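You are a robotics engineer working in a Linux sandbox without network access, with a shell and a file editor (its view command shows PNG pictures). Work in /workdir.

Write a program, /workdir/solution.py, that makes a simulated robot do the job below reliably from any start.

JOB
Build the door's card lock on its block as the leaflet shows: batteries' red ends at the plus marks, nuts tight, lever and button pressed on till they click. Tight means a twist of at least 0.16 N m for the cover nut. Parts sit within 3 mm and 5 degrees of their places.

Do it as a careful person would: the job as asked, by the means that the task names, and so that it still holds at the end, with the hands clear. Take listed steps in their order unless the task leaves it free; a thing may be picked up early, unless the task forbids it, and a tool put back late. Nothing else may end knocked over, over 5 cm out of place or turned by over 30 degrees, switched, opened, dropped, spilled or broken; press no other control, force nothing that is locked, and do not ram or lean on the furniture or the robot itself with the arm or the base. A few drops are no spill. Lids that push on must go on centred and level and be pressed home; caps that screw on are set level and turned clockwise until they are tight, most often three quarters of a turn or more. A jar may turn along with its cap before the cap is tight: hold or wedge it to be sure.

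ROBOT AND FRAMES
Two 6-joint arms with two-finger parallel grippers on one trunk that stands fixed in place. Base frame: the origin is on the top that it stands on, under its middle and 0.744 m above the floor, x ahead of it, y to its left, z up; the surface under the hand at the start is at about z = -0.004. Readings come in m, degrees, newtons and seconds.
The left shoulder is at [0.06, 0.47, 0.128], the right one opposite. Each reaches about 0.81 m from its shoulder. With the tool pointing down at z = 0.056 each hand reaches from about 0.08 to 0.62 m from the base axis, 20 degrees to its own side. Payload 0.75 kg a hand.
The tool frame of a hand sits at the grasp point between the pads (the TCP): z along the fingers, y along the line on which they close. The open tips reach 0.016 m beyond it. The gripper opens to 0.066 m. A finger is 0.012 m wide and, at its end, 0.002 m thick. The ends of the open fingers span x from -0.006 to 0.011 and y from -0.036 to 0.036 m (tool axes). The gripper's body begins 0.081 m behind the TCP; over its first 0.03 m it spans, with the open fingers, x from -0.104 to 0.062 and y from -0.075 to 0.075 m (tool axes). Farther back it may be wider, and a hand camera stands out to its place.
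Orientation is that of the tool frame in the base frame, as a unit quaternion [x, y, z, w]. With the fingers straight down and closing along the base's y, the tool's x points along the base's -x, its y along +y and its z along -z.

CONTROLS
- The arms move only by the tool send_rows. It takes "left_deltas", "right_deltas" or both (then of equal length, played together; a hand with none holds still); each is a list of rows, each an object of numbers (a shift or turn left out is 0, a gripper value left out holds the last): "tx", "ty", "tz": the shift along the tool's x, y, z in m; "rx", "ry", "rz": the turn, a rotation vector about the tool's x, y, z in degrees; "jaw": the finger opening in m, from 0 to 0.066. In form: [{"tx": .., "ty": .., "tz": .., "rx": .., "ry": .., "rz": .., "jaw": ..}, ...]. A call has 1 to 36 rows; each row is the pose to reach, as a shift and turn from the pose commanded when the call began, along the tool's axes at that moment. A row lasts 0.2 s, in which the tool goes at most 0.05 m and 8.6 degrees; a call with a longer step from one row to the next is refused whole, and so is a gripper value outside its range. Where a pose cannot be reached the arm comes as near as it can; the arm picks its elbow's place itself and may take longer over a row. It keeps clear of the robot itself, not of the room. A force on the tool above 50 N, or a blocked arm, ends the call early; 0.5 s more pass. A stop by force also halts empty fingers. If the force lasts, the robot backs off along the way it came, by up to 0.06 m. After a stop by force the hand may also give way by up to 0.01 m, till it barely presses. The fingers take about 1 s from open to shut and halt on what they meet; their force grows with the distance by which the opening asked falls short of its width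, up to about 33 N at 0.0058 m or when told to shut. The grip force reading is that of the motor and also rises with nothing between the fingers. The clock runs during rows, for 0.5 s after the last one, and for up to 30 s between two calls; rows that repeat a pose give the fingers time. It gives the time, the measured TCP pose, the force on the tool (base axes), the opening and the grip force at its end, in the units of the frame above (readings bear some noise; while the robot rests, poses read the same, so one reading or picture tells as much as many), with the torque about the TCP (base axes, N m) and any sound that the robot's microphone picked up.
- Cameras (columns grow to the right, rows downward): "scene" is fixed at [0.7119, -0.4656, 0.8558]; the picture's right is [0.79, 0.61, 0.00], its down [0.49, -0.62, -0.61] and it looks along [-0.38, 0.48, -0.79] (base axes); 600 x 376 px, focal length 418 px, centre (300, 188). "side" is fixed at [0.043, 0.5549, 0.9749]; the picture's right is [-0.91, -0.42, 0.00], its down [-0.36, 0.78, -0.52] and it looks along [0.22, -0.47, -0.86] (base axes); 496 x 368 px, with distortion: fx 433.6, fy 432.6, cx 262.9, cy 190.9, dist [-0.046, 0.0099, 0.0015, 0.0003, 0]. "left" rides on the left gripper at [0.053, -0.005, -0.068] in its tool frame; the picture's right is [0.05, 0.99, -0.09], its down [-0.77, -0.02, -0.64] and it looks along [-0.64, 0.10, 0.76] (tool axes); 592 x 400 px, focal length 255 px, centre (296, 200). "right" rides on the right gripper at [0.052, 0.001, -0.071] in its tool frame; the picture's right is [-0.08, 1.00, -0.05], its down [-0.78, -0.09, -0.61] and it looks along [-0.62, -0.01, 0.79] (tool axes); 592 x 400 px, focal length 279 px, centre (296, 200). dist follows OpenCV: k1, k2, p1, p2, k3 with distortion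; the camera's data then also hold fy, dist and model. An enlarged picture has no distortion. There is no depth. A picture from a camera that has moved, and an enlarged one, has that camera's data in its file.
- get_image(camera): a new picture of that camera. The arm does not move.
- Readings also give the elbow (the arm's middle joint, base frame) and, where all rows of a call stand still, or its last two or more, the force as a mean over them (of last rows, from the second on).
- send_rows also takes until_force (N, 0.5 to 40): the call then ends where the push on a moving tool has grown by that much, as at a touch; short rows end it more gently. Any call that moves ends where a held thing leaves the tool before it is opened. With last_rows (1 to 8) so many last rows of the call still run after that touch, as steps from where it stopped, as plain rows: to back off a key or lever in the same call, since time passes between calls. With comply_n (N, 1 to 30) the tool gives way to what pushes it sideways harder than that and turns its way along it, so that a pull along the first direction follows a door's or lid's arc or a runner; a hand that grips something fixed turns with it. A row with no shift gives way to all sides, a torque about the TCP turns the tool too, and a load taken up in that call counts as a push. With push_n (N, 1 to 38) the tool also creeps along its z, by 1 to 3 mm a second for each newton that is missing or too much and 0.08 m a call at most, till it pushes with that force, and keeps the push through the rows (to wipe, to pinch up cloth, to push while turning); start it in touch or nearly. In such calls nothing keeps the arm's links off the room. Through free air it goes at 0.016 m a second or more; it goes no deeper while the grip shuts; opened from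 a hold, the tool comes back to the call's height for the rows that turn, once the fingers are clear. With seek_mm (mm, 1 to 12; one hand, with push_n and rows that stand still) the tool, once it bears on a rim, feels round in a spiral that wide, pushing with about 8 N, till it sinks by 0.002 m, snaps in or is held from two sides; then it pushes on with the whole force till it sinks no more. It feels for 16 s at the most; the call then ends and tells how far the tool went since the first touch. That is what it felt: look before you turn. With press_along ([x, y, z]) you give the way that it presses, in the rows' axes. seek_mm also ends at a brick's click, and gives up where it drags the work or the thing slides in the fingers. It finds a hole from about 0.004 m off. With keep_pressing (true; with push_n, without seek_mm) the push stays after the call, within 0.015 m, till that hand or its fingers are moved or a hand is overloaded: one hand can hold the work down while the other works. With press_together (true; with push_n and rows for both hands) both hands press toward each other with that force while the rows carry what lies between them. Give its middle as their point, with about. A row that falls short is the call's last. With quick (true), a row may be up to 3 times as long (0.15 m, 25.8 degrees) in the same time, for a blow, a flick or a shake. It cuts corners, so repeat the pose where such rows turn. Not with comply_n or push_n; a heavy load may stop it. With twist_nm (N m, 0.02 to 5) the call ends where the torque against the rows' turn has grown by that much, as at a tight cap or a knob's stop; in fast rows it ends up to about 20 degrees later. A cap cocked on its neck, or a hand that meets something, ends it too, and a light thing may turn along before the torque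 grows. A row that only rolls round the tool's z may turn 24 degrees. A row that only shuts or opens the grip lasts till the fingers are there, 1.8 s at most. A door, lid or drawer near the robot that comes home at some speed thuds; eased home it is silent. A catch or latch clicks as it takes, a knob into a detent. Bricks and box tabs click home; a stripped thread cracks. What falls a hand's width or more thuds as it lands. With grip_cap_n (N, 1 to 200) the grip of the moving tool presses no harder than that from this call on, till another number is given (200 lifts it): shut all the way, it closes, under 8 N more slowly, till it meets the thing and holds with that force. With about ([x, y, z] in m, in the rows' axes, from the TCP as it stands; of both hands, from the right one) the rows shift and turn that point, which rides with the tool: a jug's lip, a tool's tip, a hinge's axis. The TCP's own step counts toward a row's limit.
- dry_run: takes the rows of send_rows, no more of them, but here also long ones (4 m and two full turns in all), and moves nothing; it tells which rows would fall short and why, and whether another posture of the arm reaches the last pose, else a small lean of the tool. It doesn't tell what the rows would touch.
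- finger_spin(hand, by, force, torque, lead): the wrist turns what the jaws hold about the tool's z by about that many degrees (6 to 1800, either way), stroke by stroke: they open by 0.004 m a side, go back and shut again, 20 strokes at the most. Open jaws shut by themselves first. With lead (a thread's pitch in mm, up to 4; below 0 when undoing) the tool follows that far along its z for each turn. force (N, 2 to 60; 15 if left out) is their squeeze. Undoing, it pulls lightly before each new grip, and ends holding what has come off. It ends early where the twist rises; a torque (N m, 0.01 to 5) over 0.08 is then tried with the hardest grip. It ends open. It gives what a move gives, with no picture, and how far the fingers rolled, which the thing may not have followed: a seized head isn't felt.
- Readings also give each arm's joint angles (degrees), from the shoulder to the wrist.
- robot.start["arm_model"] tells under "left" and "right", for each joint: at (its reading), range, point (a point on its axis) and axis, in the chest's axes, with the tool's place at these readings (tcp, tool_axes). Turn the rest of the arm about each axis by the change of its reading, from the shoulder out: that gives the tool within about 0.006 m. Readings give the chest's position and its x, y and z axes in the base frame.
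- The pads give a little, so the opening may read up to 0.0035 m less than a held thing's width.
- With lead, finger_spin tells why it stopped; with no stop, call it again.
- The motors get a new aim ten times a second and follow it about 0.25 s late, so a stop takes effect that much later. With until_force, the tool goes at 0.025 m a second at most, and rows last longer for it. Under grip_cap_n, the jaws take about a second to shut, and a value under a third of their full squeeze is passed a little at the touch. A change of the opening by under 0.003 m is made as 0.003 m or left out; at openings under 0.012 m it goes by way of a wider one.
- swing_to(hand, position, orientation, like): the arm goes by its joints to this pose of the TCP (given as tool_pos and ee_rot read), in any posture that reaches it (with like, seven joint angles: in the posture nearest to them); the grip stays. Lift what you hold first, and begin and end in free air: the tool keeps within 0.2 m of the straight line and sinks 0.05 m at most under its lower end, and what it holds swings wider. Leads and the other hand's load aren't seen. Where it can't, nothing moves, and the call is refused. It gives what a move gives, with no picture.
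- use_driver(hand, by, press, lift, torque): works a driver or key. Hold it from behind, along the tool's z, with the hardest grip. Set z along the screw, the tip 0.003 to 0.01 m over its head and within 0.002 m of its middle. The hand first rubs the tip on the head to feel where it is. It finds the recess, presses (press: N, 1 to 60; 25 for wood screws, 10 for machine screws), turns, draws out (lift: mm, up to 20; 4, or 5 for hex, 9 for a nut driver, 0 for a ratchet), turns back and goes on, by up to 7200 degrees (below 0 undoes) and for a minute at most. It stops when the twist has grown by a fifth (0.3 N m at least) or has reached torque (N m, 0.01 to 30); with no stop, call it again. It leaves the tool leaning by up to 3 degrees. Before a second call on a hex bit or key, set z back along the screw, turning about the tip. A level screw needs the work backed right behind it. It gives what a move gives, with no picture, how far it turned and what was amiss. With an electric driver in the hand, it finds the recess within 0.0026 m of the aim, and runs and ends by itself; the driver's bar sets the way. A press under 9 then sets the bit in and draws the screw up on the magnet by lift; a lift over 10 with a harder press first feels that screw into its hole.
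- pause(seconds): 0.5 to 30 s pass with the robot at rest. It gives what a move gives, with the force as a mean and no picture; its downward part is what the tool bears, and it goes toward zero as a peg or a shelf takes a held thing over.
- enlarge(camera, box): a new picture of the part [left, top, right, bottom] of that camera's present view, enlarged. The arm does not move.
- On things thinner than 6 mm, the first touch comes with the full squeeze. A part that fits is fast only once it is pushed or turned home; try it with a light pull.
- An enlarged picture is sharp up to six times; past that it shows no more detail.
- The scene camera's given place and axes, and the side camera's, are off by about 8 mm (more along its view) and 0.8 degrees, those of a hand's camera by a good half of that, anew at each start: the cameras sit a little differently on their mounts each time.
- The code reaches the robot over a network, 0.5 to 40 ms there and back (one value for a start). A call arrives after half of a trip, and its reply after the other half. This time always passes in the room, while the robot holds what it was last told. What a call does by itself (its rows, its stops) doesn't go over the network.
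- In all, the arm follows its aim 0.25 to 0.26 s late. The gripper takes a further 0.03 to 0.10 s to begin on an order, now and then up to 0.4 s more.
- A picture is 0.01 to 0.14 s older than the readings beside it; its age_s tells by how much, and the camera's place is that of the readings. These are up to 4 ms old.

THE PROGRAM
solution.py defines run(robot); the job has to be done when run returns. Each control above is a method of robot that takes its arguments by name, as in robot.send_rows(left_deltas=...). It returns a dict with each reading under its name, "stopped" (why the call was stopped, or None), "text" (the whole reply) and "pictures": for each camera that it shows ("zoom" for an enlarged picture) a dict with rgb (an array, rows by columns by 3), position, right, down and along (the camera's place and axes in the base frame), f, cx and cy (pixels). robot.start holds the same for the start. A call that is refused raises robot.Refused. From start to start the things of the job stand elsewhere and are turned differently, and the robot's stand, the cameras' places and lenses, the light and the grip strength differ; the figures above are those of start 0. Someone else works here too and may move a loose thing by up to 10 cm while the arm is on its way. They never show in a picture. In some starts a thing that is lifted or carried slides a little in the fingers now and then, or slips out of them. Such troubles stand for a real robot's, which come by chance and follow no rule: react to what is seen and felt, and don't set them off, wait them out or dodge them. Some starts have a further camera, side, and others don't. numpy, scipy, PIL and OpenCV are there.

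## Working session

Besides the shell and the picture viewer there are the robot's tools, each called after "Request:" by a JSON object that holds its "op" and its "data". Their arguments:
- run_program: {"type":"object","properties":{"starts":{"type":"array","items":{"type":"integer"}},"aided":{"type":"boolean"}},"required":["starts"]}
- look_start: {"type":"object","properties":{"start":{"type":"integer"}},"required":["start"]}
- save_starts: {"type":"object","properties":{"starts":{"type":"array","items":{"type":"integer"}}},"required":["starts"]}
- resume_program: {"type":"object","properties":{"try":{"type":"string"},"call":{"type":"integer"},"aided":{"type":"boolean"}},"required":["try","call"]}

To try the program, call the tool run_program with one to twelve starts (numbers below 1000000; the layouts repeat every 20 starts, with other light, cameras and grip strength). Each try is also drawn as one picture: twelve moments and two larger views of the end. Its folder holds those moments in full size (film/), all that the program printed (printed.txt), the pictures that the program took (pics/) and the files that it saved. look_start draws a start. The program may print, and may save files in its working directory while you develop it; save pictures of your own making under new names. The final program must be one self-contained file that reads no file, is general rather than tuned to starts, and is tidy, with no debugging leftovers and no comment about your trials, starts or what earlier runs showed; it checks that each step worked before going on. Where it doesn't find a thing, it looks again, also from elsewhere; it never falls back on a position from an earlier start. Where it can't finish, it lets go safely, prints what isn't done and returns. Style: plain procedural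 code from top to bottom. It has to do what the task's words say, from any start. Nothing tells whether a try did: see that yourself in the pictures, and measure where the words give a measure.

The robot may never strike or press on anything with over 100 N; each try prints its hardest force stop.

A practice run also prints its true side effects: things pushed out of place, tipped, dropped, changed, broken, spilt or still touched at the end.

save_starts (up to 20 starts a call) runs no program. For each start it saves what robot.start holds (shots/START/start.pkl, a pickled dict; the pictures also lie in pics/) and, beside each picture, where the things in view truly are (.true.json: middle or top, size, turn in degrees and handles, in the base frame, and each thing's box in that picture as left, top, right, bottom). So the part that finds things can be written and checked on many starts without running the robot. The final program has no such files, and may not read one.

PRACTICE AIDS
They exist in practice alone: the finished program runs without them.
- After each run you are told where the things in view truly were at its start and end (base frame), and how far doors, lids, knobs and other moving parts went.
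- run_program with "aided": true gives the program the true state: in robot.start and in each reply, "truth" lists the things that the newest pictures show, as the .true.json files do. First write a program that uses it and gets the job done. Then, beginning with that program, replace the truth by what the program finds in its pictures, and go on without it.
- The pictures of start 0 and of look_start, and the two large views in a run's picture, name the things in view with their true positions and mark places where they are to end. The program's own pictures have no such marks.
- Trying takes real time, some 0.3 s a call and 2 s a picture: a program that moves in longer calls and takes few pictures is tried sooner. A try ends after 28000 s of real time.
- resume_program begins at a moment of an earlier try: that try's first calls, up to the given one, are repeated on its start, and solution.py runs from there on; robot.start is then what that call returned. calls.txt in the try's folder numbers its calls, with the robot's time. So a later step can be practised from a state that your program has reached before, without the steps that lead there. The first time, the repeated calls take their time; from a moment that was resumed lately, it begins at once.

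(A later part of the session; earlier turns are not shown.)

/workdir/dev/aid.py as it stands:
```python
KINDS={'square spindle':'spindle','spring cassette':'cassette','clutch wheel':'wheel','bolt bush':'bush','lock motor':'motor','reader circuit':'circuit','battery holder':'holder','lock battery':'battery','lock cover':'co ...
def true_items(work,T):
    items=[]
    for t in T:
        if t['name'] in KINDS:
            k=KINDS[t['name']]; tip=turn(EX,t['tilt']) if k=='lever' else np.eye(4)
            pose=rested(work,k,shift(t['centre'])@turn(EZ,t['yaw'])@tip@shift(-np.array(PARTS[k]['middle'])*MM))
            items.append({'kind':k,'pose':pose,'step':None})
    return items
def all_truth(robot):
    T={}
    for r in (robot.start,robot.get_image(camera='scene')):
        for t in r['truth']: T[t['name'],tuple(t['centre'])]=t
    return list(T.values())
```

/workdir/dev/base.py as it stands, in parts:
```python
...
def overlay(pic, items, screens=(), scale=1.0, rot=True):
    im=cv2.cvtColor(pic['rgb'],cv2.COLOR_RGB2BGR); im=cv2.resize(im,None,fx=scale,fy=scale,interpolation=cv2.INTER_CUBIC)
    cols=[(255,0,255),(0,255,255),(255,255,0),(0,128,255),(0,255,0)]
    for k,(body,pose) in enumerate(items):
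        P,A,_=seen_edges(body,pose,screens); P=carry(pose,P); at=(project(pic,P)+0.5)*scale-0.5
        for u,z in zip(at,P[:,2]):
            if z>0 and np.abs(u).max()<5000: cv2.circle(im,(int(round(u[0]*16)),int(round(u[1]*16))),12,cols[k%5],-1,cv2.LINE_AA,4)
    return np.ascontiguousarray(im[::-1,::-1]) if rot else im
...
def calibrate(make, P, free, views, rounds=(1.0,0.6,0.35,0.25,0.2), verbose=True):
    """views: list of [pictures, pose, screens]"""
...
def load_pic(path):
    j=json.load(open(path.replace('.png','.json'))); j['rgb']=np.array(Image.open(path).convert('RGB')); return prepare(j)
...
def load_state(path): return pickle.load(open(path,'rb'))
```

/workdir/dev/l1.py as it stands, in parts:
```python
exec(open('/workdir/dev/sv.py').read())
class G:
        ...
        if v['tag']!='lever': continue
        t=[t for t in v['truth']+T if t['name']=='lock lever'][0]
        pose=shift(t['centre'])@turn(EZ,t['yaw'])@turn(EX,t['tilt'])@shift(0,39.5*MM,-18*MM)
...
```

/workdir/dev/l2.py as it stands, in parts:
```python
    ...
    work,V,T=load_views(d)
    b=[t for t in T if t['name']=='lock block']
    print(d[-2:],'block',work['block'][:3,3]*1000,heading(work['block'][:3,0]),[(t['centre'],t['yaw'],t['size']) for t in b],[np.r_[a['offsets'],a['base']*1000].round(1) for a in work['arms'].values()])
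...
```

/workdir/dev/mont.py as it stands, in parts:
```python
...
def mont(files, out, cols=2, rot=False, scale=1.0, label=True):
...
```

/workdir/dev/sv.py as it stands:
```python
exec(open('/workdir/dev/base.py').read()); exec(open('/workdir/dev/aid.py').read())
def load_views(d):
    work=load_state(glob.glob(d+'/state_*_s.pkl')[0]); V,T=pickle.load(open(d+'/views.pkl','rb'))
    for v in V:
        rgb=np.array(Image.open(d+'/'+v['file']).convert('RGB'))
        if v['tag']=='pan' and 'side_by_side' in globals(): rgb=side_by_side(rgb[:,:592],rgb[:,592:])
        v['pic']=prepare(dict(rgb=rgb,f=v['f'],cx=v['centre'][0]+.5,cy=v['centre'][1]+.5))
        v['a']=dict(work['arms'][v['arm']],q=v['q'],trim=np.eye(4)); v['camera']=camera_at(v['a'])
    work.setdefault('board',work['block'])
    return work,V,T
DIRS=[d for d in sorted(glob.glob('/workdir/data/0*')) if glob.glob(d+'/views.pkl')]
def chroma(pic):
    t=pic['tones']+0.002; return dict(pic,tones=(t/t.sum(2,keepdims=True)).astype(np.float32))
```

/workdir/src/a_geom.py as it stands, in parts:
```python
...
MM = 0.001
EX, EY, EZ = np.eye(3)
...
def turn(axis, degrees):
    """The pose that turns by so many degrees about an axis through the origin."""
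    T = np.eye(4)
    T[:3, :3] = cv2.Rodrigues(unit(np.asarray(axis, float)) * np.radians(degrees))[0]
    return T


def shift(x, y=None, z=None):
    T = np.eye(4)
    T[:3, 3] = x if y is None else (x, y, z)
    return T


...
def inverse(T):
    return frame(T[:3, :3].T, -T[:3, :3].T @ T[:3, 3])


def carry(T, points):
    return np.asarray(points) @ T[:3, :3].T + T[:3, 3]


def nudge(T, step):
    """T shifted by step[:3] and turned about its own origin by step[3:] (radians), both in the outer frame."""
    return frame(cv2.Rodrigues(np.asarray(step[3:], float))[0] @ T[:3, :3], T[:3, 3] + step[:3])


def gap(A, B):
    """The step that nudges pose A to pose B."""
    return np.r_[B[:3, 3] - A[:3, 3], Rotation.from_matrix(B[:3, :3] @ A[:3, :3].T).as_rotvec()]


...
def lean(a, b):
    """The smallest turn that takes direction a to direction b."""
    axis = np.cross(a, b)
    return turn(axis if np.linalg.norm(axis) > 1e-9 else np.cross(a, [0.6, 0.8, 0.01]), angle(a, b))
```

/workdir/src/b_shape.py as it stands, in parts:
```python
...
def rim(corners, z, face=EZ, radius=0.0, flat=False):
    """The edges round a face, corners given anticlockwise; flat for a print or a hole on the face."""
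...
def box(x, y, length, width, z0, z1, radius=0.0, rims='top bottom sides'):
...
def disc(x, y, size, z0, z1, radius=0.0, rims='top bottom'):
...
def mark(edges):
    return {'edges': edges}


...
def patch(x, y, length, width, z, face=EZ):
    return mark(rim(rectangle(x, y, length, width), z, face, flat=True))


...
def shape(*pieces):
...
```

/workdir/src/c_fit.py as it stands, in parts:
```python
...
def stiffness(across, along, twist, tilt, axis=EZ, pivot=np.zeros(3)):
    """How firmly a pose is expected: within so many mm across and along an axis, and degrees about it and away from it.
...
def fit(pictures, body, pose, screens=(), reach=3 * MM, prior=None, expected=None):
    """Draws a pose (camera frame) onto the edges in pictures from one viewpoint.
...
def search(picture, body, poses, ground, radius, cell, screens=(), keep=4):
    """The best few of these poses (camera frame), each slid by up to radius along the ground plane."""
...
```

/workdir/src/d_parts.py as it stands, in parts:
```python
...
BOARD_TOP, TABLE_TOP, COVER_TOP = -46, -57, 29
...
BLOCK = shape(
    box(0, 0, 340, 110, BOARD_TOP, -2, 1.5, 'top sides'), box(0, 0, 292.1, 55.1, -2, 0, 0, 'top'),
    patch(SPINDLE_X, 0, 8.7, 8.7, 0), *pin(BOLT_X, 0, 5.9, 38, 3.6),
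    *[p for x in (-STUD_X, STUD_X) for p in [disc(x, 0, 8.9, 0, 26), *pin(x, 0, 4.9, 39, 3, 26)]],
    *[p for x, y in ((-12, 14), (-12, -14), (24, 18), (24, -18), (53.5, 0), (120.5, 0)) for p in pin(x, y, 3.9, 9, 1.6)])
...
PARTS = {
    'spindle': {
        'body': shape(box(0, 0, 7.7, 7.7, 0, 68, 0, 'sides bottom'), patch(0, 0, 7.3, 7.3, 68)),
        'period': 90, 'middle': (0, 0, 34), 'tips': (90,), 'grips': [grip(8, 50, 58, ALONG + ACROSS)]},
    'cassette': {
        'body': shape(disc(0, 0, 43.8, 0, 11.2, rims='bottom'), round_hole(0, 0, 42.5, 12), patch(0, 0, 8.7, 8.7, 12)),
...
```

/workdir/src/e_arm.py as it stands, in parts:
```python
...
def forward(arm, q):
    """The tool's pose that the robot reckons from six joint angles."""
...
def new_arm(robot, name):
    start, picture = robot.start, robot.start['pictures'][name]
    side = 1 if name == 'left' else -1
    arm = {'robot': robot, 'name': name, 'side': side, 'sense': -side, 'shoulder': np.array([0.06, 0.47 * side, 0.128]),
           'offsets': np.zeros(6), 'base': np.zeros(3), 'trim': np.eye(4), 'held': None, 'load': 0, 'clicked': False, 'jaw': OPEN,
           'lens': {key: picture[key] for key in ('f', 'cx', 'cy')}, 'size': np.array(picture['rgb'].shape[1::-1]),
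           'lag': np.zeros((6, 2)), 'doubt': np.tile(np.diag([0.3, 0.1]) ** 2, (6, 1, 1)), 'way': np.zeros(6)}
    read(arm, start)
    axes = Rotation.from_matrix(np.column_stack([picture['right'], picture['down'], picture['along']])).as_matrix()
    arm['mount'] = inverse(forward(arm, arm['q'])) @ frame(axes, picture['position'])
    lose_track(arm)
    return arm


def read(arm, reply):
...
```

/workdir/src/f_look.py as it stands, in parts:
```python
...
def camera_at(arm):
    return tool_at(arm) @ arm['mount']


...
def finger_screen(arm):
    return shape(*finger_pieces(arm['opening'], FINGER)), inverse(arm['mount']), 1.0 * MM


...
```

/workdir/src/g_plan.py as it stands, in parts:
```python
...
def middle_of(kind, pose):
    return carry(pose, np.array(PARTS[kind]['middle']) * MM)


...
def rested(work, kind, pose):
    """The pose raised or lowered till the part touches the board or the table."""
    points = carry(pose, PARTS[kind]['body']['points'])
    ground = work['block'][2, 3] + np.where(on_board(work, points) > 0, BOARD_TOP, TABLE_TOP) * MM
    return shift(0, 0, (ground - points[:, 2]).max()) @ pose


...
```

View /workdir/v/a.png

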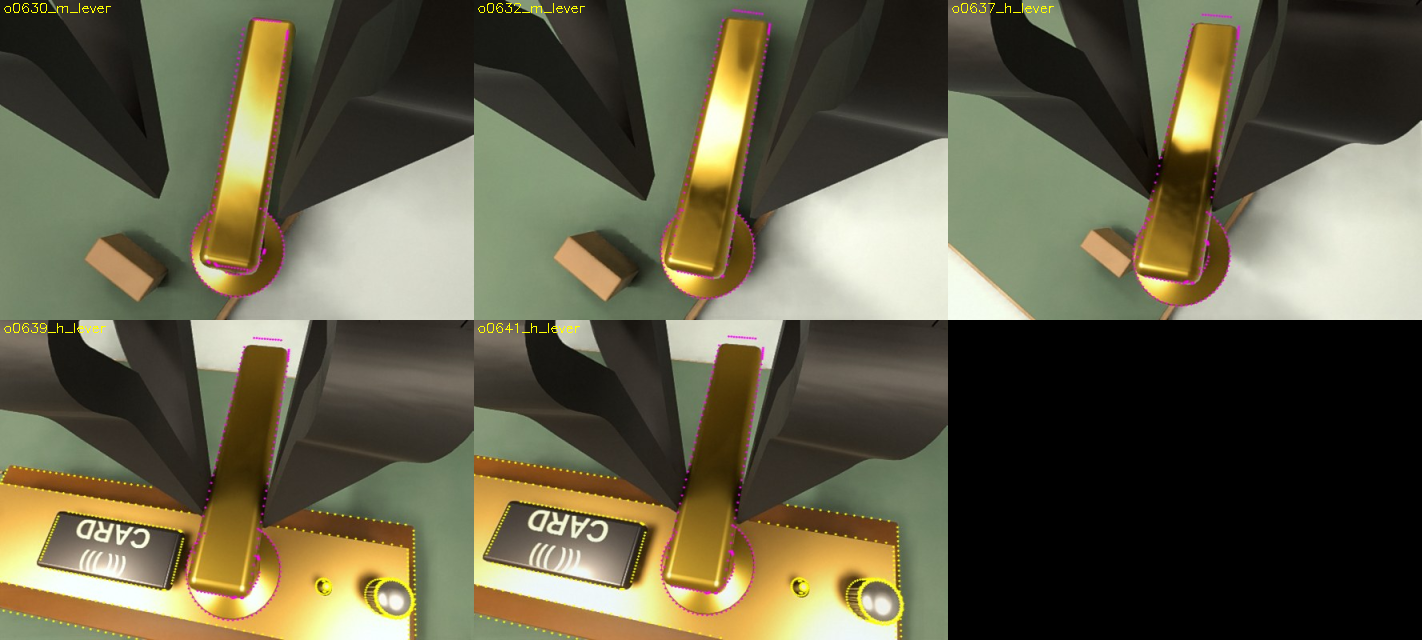

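```bash
cd /workdir && cat > dev/l3.py <<'E'
exec(open('/workdir/dev/sv.py').read())
class G:
    def __init__(s,P): s.__dict__.update(P)
def lever(P,ends=True):
    g=G(P); h=box(0,(g.y1+g.y0)/2,g.w,g.y1-g.y0,g.z,g.H,g.r); e=h['edges'][np.abs(h['edges'][:,3])>0.9]
    return shape(disc(0,0,g.D,0,g.t),disc(0,0,g.n,g.t2,g.z,rims=''),h,*([mark(e)] if ends else []))
P=dict(D=42.1,t=3.5,t2=8,n=24,z=22,H=36,w=21.3,y0=-99.6,y1=10.7,r=3)
PARTS['lever']['body']=lever(P)
def mix(pic,k):
    t=pic['tones']+0.002; s=t.sum(2,keepdims=True); return dict(pic,tones=(t/s+k*np.sqrt(s/3)).astype(np.float32))
def best_fit(pictures,body,pose,screens,reach,prior,n=10):
    starts=np.random.default_rng(0).multivariate_normal(np.zeros(6),np.linalg.inv(prior+stiffness(2,2,np.degrees(.004/body['radius']),np.degrees(.004/body['radius']))),n)
    fits=[fit(pictures,body,nudge(pose,s),screens,reach,prior,pose) for s in [0*starts[0],*starts]]
    return max(fits,key=lambda f:f[1]-0.005*gap(pose,f[0])@prior@gap(pose,f[0]))
W=[]
for d in DIRS:
    work,V,T=load_views(d)
    for v in V:
        if v['tag']!='lever': continue
        t=[t for t in v['truth']+T if t['name']=='lock lever'][0]
        pose=shift(t['centre'])@turn(EZ,t['yaw'])@turn(EX,t['tilt'])@shift(0,39.5*MM,-18*MM)
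        W.append((d[-2:],work,v['pic'],v['camera'],[finger_screen(v['a'])],rested(work,'lever',pose),t['tilt']))
work=load_state('runs/027_start2/state_627_13.pkl'); F=pickle.load(open('runs/027_start2/forces.pkl','rb')); a=work['arms']['left']
it=[i for i in work['items'] if i['kind']=='lever'][0]
for n in (630,632):
    f=glob.glob(f'runs/027_start2/pics/{n}_*.png')[0]; j=json.load(open(f.replace('.png','.json')))
    q=min([x[1] for x in F if x[0]=='left'],key=lambda q:np.linalg.norm(carry(forward(a,q),a['mount'][:3,3])-j['position']))
    b=dict(a,q=q,trim=np.eye(4),opening=0.033); W.append(('02',work,load_pic(f),camera_at(b),[finger_screen(b)],it['pose'],16))
views=[]
for nm,work,pic,cam,sc,pose,tilt in W:
    eye=inverse(cam); m=middle_of('lever',pose)
    seen=search(pic,lever(P),[eye@shift(m)@turn(EZ,y)@shift(-m)@pose for y in np.arange(-3,3.1,.5)],eye@shift(m),0.014,0.6*MM,sc,1)[0][1]
    pr=stiffness(10,1.5,15,5,cam[2,:3],seen[:3,:3]@lever(P)['middle']); out=''
    for p in (pic,mix(pic,0.2),mix(pic,0.08),mix(pic,0)):
        s2,sh,_=best_fit([p],lever(P),seen,sc,3*MM,pr); R=(cam@s2)[2,:3]
        out+=' | %.2f tip %5.1f roll %5.1f rest %4.1f'%(sh,np.degrees(np.arcsin(R[1])),np.degrees(np.arcsin(R[0])),((cam@s2)[2,3]-rested(work,'lever',cam@s2)[2,3])*1000)
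    print(nm,'%2d'%tilt,out)
    ex=cam@s2; 
    if tilt==0: ex=ex@lean(EZ,ex[2,:3])
    views.append([[mix(pic,0)],s2,sc,dict(prior=stiffness(10,1,15,0.3 if tilt==0 else 3,cam[2,:3],seen[:3,:3]@lever(P)['middle']),expected=eye@rested(work,'lever',ex)),pic])
Q=calibrate(lever,P,['D','t','z','w','y0','y1','r','n'],views,(0.6,0.4,0.3,0.2))
ims=[overlay(v[4],[(lever(Q),v[1])],v[2],rot=False) for v in views]
ims+=[(views[i][0][0]['tones'][...,::-1]*380).clip(0,255).astype(np.uint8) for i in (6,14)]
mont([ims[i] for i in (6,14,15,16)],'v/a.png',2)
E
python3 dev/l3.py
```

```text
Traceback (most recent call last):
  File "/workdir/dev/l3.py", line 26, in <module>
    f=glob.glob(f'runs/027_start2/pics/{n}_*.png')[0]; j=json.load(open(f.replace('.png','.json')))
      ~~~~~~~~~~~~~~~~~~~~~~~~~~~~~~~~~~~~~~~~~~~~^^^
IndexError: list index out of range
```

View /workdir/v/a.png

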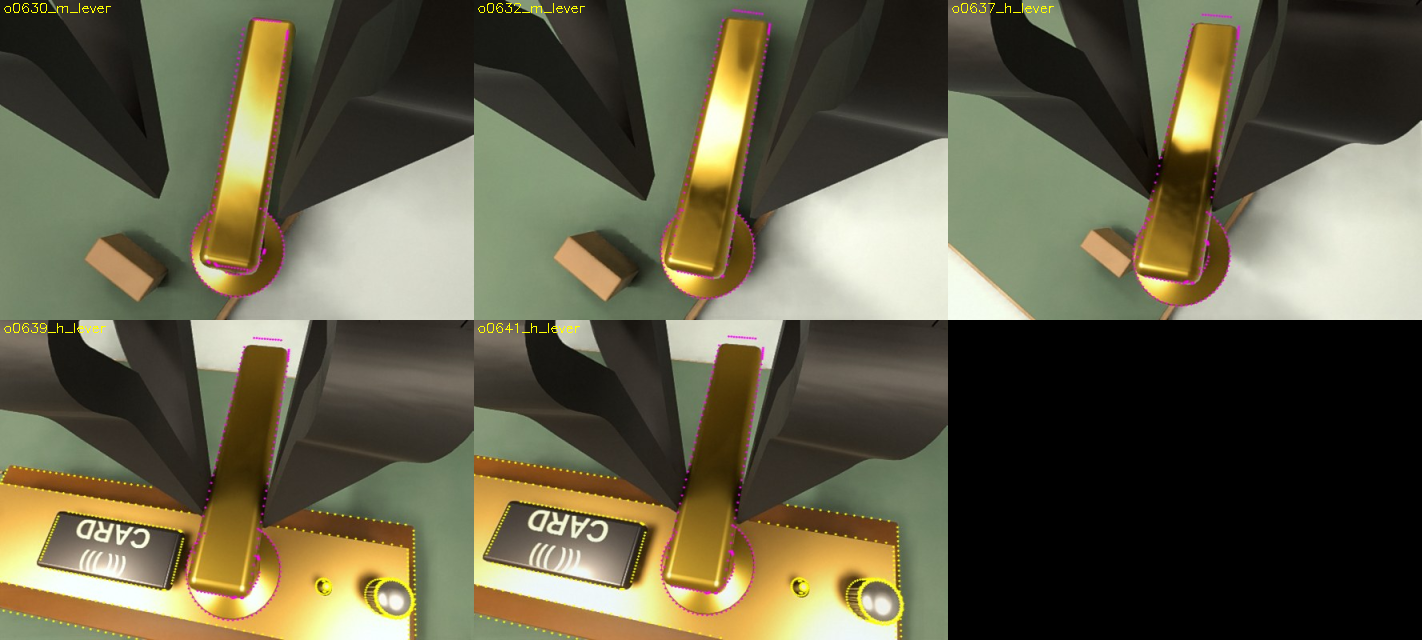

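```bash
cd /workdir && ls runs/027_start2/pics | tail -14 | tr '\n' ' '; grep -n "enlarge" runs/027_start2/calls.txt | tail -7 | cut -c1-60
```

```text
674_zoom.json 674_zoom.png 686_zoom.json 686_zoom.png 689_zoom.json 689_zoom.png 691_zoom.json 691_zoom.png 696_zoom.json 696_zoom.png 698_zoom.json 698_zoom.png 700_zoom.json 700_zoom.png 616:616 1125.7 s enlarge
627:627 1137.9 s enlarge
630:630 1146.8 s enlarge
632:632 1149.5 s enlarge
637:637 1157.5 s enlarge
639:639 1164.1 s enlarge
641:641 1166.2 s enlarge
```

```bash
cd /workdir && sed -i 's/for n in (630,632)/for n in (689,691)/' dev/l3.py && python3 dev/l3.py && python3 -c "
import cv2; im=cv2.imread('v/a.png'); cv2.imwrite('v/b.png',im)"
```

```text
40 23  | 0.51 tip  25.8 roll  -6.5 rest -1.6 | 0.47 tip  20.3 roll  -7.2 rest -2.5 | 0.48 tip  20.2 roll  -7.2 rest -2.6 | 0.49 tip  20.2 roll  -7.2 rest -2.6
41  0  | 0.52 tip  -4.4 roll   0.5 rest -5.6 | 0.52 tip  -0.3 roll   0.4 rest -0.3 | 0.51 tip  -2.9 roll   0.1 rest -2.7 | 0.51 tip  -2.9 roll   0.1 rest -2.7
41  0  | 0.48 tip  -2.0 roll   0.1 rest -2.5 | 0.62 tip  -3.0 roll   0.7 rest -2.9 | 0.62 tip  -3.0 roll   0.6 rest -2.9 | 0.63 tip  -3.0 roll   0.6 rest -2.9
43 23  | 0.49 tip  24.5 roll  -1.1 rest  0.1 | 0.47 tip  24.3 roll  -0.3 rest -0.7 | 0.46 tip  24.4 roll  -0.2 rest -0.6 | 0.47 tip  24.4 roll  -0.2 rest -0.6
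43 23  | 0.46 tip  21.8 roll   0.3 rest -1.8 | 0.42 tip  22.0 roll   1.1 rest -1.3 | 0.44 tip  22.0 roll   1.1 rest -1.3 | 0.45 tip  22.0 roll   1.1 rest -1.3
45 24  | 0.58 tip  25.4 roll   3.0 rest -1.8 | 0.56 tip  25.1 roll   4.6 rest -1.1 | 0.56 tip  25.2 roll   4.5 rest -1.1 | 0.57 tip  25.2 roll   4.5 rest -1.1
45 24  | 0.57 tip  18.5 roll   8.5 rest -2.0 | 0.47 tip  20.5 roll   7.5 rest -2.1 | 0.47 tip  20.4 roll   7.5 rest -2.2 | 0.48 tip  20.4 roll   7.6 rest -2.2
46 16  | 0.50 tip  13.3 roll   1.2 rest  0.5 | 0.46 tip  12.8 roll   2.9 rest -1.2 | 0.47 tip  18.6 roll   3.5 rest -4.7 | 0.48 tip  18.6 roll   3.5 rest -4.7
46 16  | 0.59 tip  12.7 roll  -1.4 rest -1.3 | 0.38 tip  12.1 roll   0.2 rest -1.9 | 0.51 tip  16.2 roll   0.1 rest -0.2 | 0.53 tip  16.2 roll   0.1 rest -0.2
50  0  | 0.58 tip   0.8 roll   0.3 rest -0.2 | 0.61 tip   4.9 roll   0.3 rest  1.0 | 0.62 tip   5.0 roll   0.2 rest  1.1 | 0.64 tip   5.0 roll   0.2 rest  1.2
56  0  | 0.60 tip   0.4 roll   1.4 rest -0.1 | 0.62 tip   0.4 roll  -0.2 rest -0.1 | 0.62 tip   0.5 roll  -0.4 rest  0.1 | 0.62 tip   0.5 roll  -0.4 rest  0.1
59 16  | 0.38 tip  16.3 roll   2.3 rest -0.5 | 0.49 tip  17.1 roll   0.4 rest -0.3 | 0.50 tip  17.1 roll   0.4 rest -0.4 | 0.51 tip  17.2 roll   0.4 rest -0.4
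59 16  | 0.52 tip  16.5 roll  -1.2 rest  0.3 | 0.55 tip  17.3 roll   0.1 rest -1.0 | 0.56 tip  17.2 roll   0.2 rest -0.9 | 0.56 tip  17.2 roll   0.2 rest -0.9
02 16  | 0.57 tip  14.5 roll  -0.9 rest -2.2 | 0.61 tip  14.5 roll   0.3 rest -0.8 | 0.62 tip  14.6 roll   0.3 rest -0.8 | 0.63 tip  14.6 roll   0.3 rest -0.8
02 16  | 0.52 tip  13.6 roll   1.3 rest -1.6 | 0.62 tip  14.1 roll   0.5 rest -0.8 | 0.62 tip  14.2 roll   0.5 rest -0.7 | 0.63 tip  14.2 roll   0.5 rest -0.7
share [0.43 0.48 0.58 0.68] 15 D=41.92(0.10) t=3.25(0.40) z=22.39(0.51) w=21.02(0.10) y0=-99.31(0.22) y1=10.75(0.14) r=3.04(0.41) n=24.16(0.27)
```

View /workdir/v/b.png

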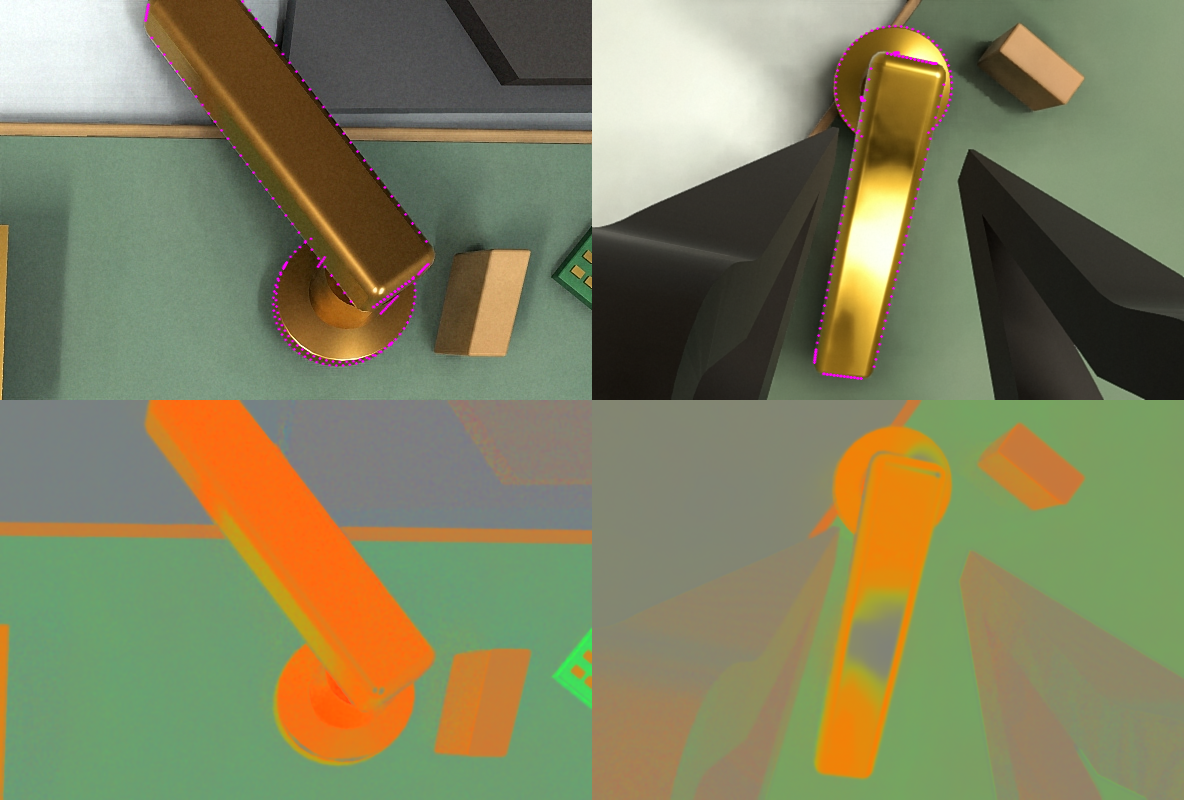

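```bash
cd /workdir && cat > dev/l4.py <<'E'
exec(open('/workdir/dev/sv.py').read())
class G:
    def __init__(s,P): s.__dict__.update(P)
def scene(P):
    g=G(P); return shape(*BLOCK['pieces'],box(g.cx,g.cy,g.c,g.c,BOARD_TOP,g.cz,0,'top sides'),box(g.rx,g.ry,g.rl,g.rw,BOARD_TOP,g.rz,0,'top sides'),
       box(g.x,g.y,g.L,g.W,TABLE_TOP,g.z1,0,'top'),patch(g.x,g.y,g.L-2*g.rim,g.W-2*g.rim,g.z2),
       *[patch(x,g.y0+k*g.dy+s*g.s,g.a,g.b,g.h) for x in (g.x0,g.x1) for k in (-1,0,1) for s in (-1,1)])
P=dict(cx=-240,cy=48,c=32,cz=-24,rx=-315,ry=-176,rl=12,rw=28,rz=-24,x=0,y=-61,L=778,W=327,z1=-47,z2=-46,rim=3,y0=-1,dy=50.5,s=7.5,a=5,b=3,h=-43,x0=225,x1=263)
views=[]; ims=[]
for d in DIRS:
    work,V,T=load_views(d)
    if d==DIRS[0]: print([(t['name'],t['centre'],t['size']) for t in T if t['name'] not in KINDS])
    for v in V:
        if v['tag']!='pan': continue
        seen=inverse(v['camera'])@work['block']; sc=[finger_screen(v['a'])]
        pr=stiffness(1,1,.5,.5,v['camera'][2,:3],-seen[:3,3])
        views.append([[v['pic']],seen,sc,dict(prior=pr,expected=seen)])
Q=calibrate(scene,P,list(P),views,(1.2,0.8,0.6,0.4,0.3,0.3))
def octagon(x,y,size,z0,z1):
    a=np.radians(22.5+45*np.arange(8)); c=np.c_[np.cos(a),np.sin(a)]*size/2/np.cos(np.pi/8)+(x,y); return mark(np.vstack([rim(c,z1,flat=True)]))
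F=shape(disc(0,0,120,0,10),*[p for y in (470,-470) for p in (box(60,y,204,204,-5,2),octagon(60,y,200,0,20),disc(60,y,120,20,75))])
for d,ks in ((DIRS[0],(0,9,6)),(DIRS[4],(0,))):
    work,V,T=load_views(d); b=[t for t in T if t['name']=='lock block'][0]; off=np.r_[work['block'][:2,3]-b['centre'][:2],0.002]
    for k in ks:
        v=V[k]; im=overlay(v['pic'],[(F,inverse(v['camera'])@shift(off))],[],rot=False); im=(255*(im/255.)**0.6).astype(np.uint8); ims.append(im[:,592:] if k==0 else im[:,:592])
mont(ims,'v/a.png',2)
E
python3 dev/l4.py
```

```text
[('door lock work board', [0.352, 0.044, 0.012], [0.78, 0.33, 0.033]), ('lock block', [0.412, 0.048, 0.049], [0.34, 0.11, 0.085]), ('card lock leaflet', [0.626, 0.061, 0.128], [0.42, 0.193, 0.265])]
share [0.16 0.51 0.64 0.87] 80 cx=-240.16(0.07) cy=49.88(0.10) c=32.15(0.06) cz=-23.96(0.25) rx=-316.05(0.18) ry=-175.00(0.14) rl=11.45(0.12) rw=29.35(0.11) rz=-23.90(0.35) x=-0.08(0.11) y=-60.19(0.08) L=779.30(0.30) W=328.91(0.23) z1=-47.85(0.26) z2=-46.77(0.26) rim=3.16(0.05) y0=-0.00(0.08) dy=50.07(0.05) s=7.51(0.03) a=5.68(0.09) b=2.73(0.06) h=-43.35(0.20) x0=226.08(0.09) x1=264.14(0.10)
```

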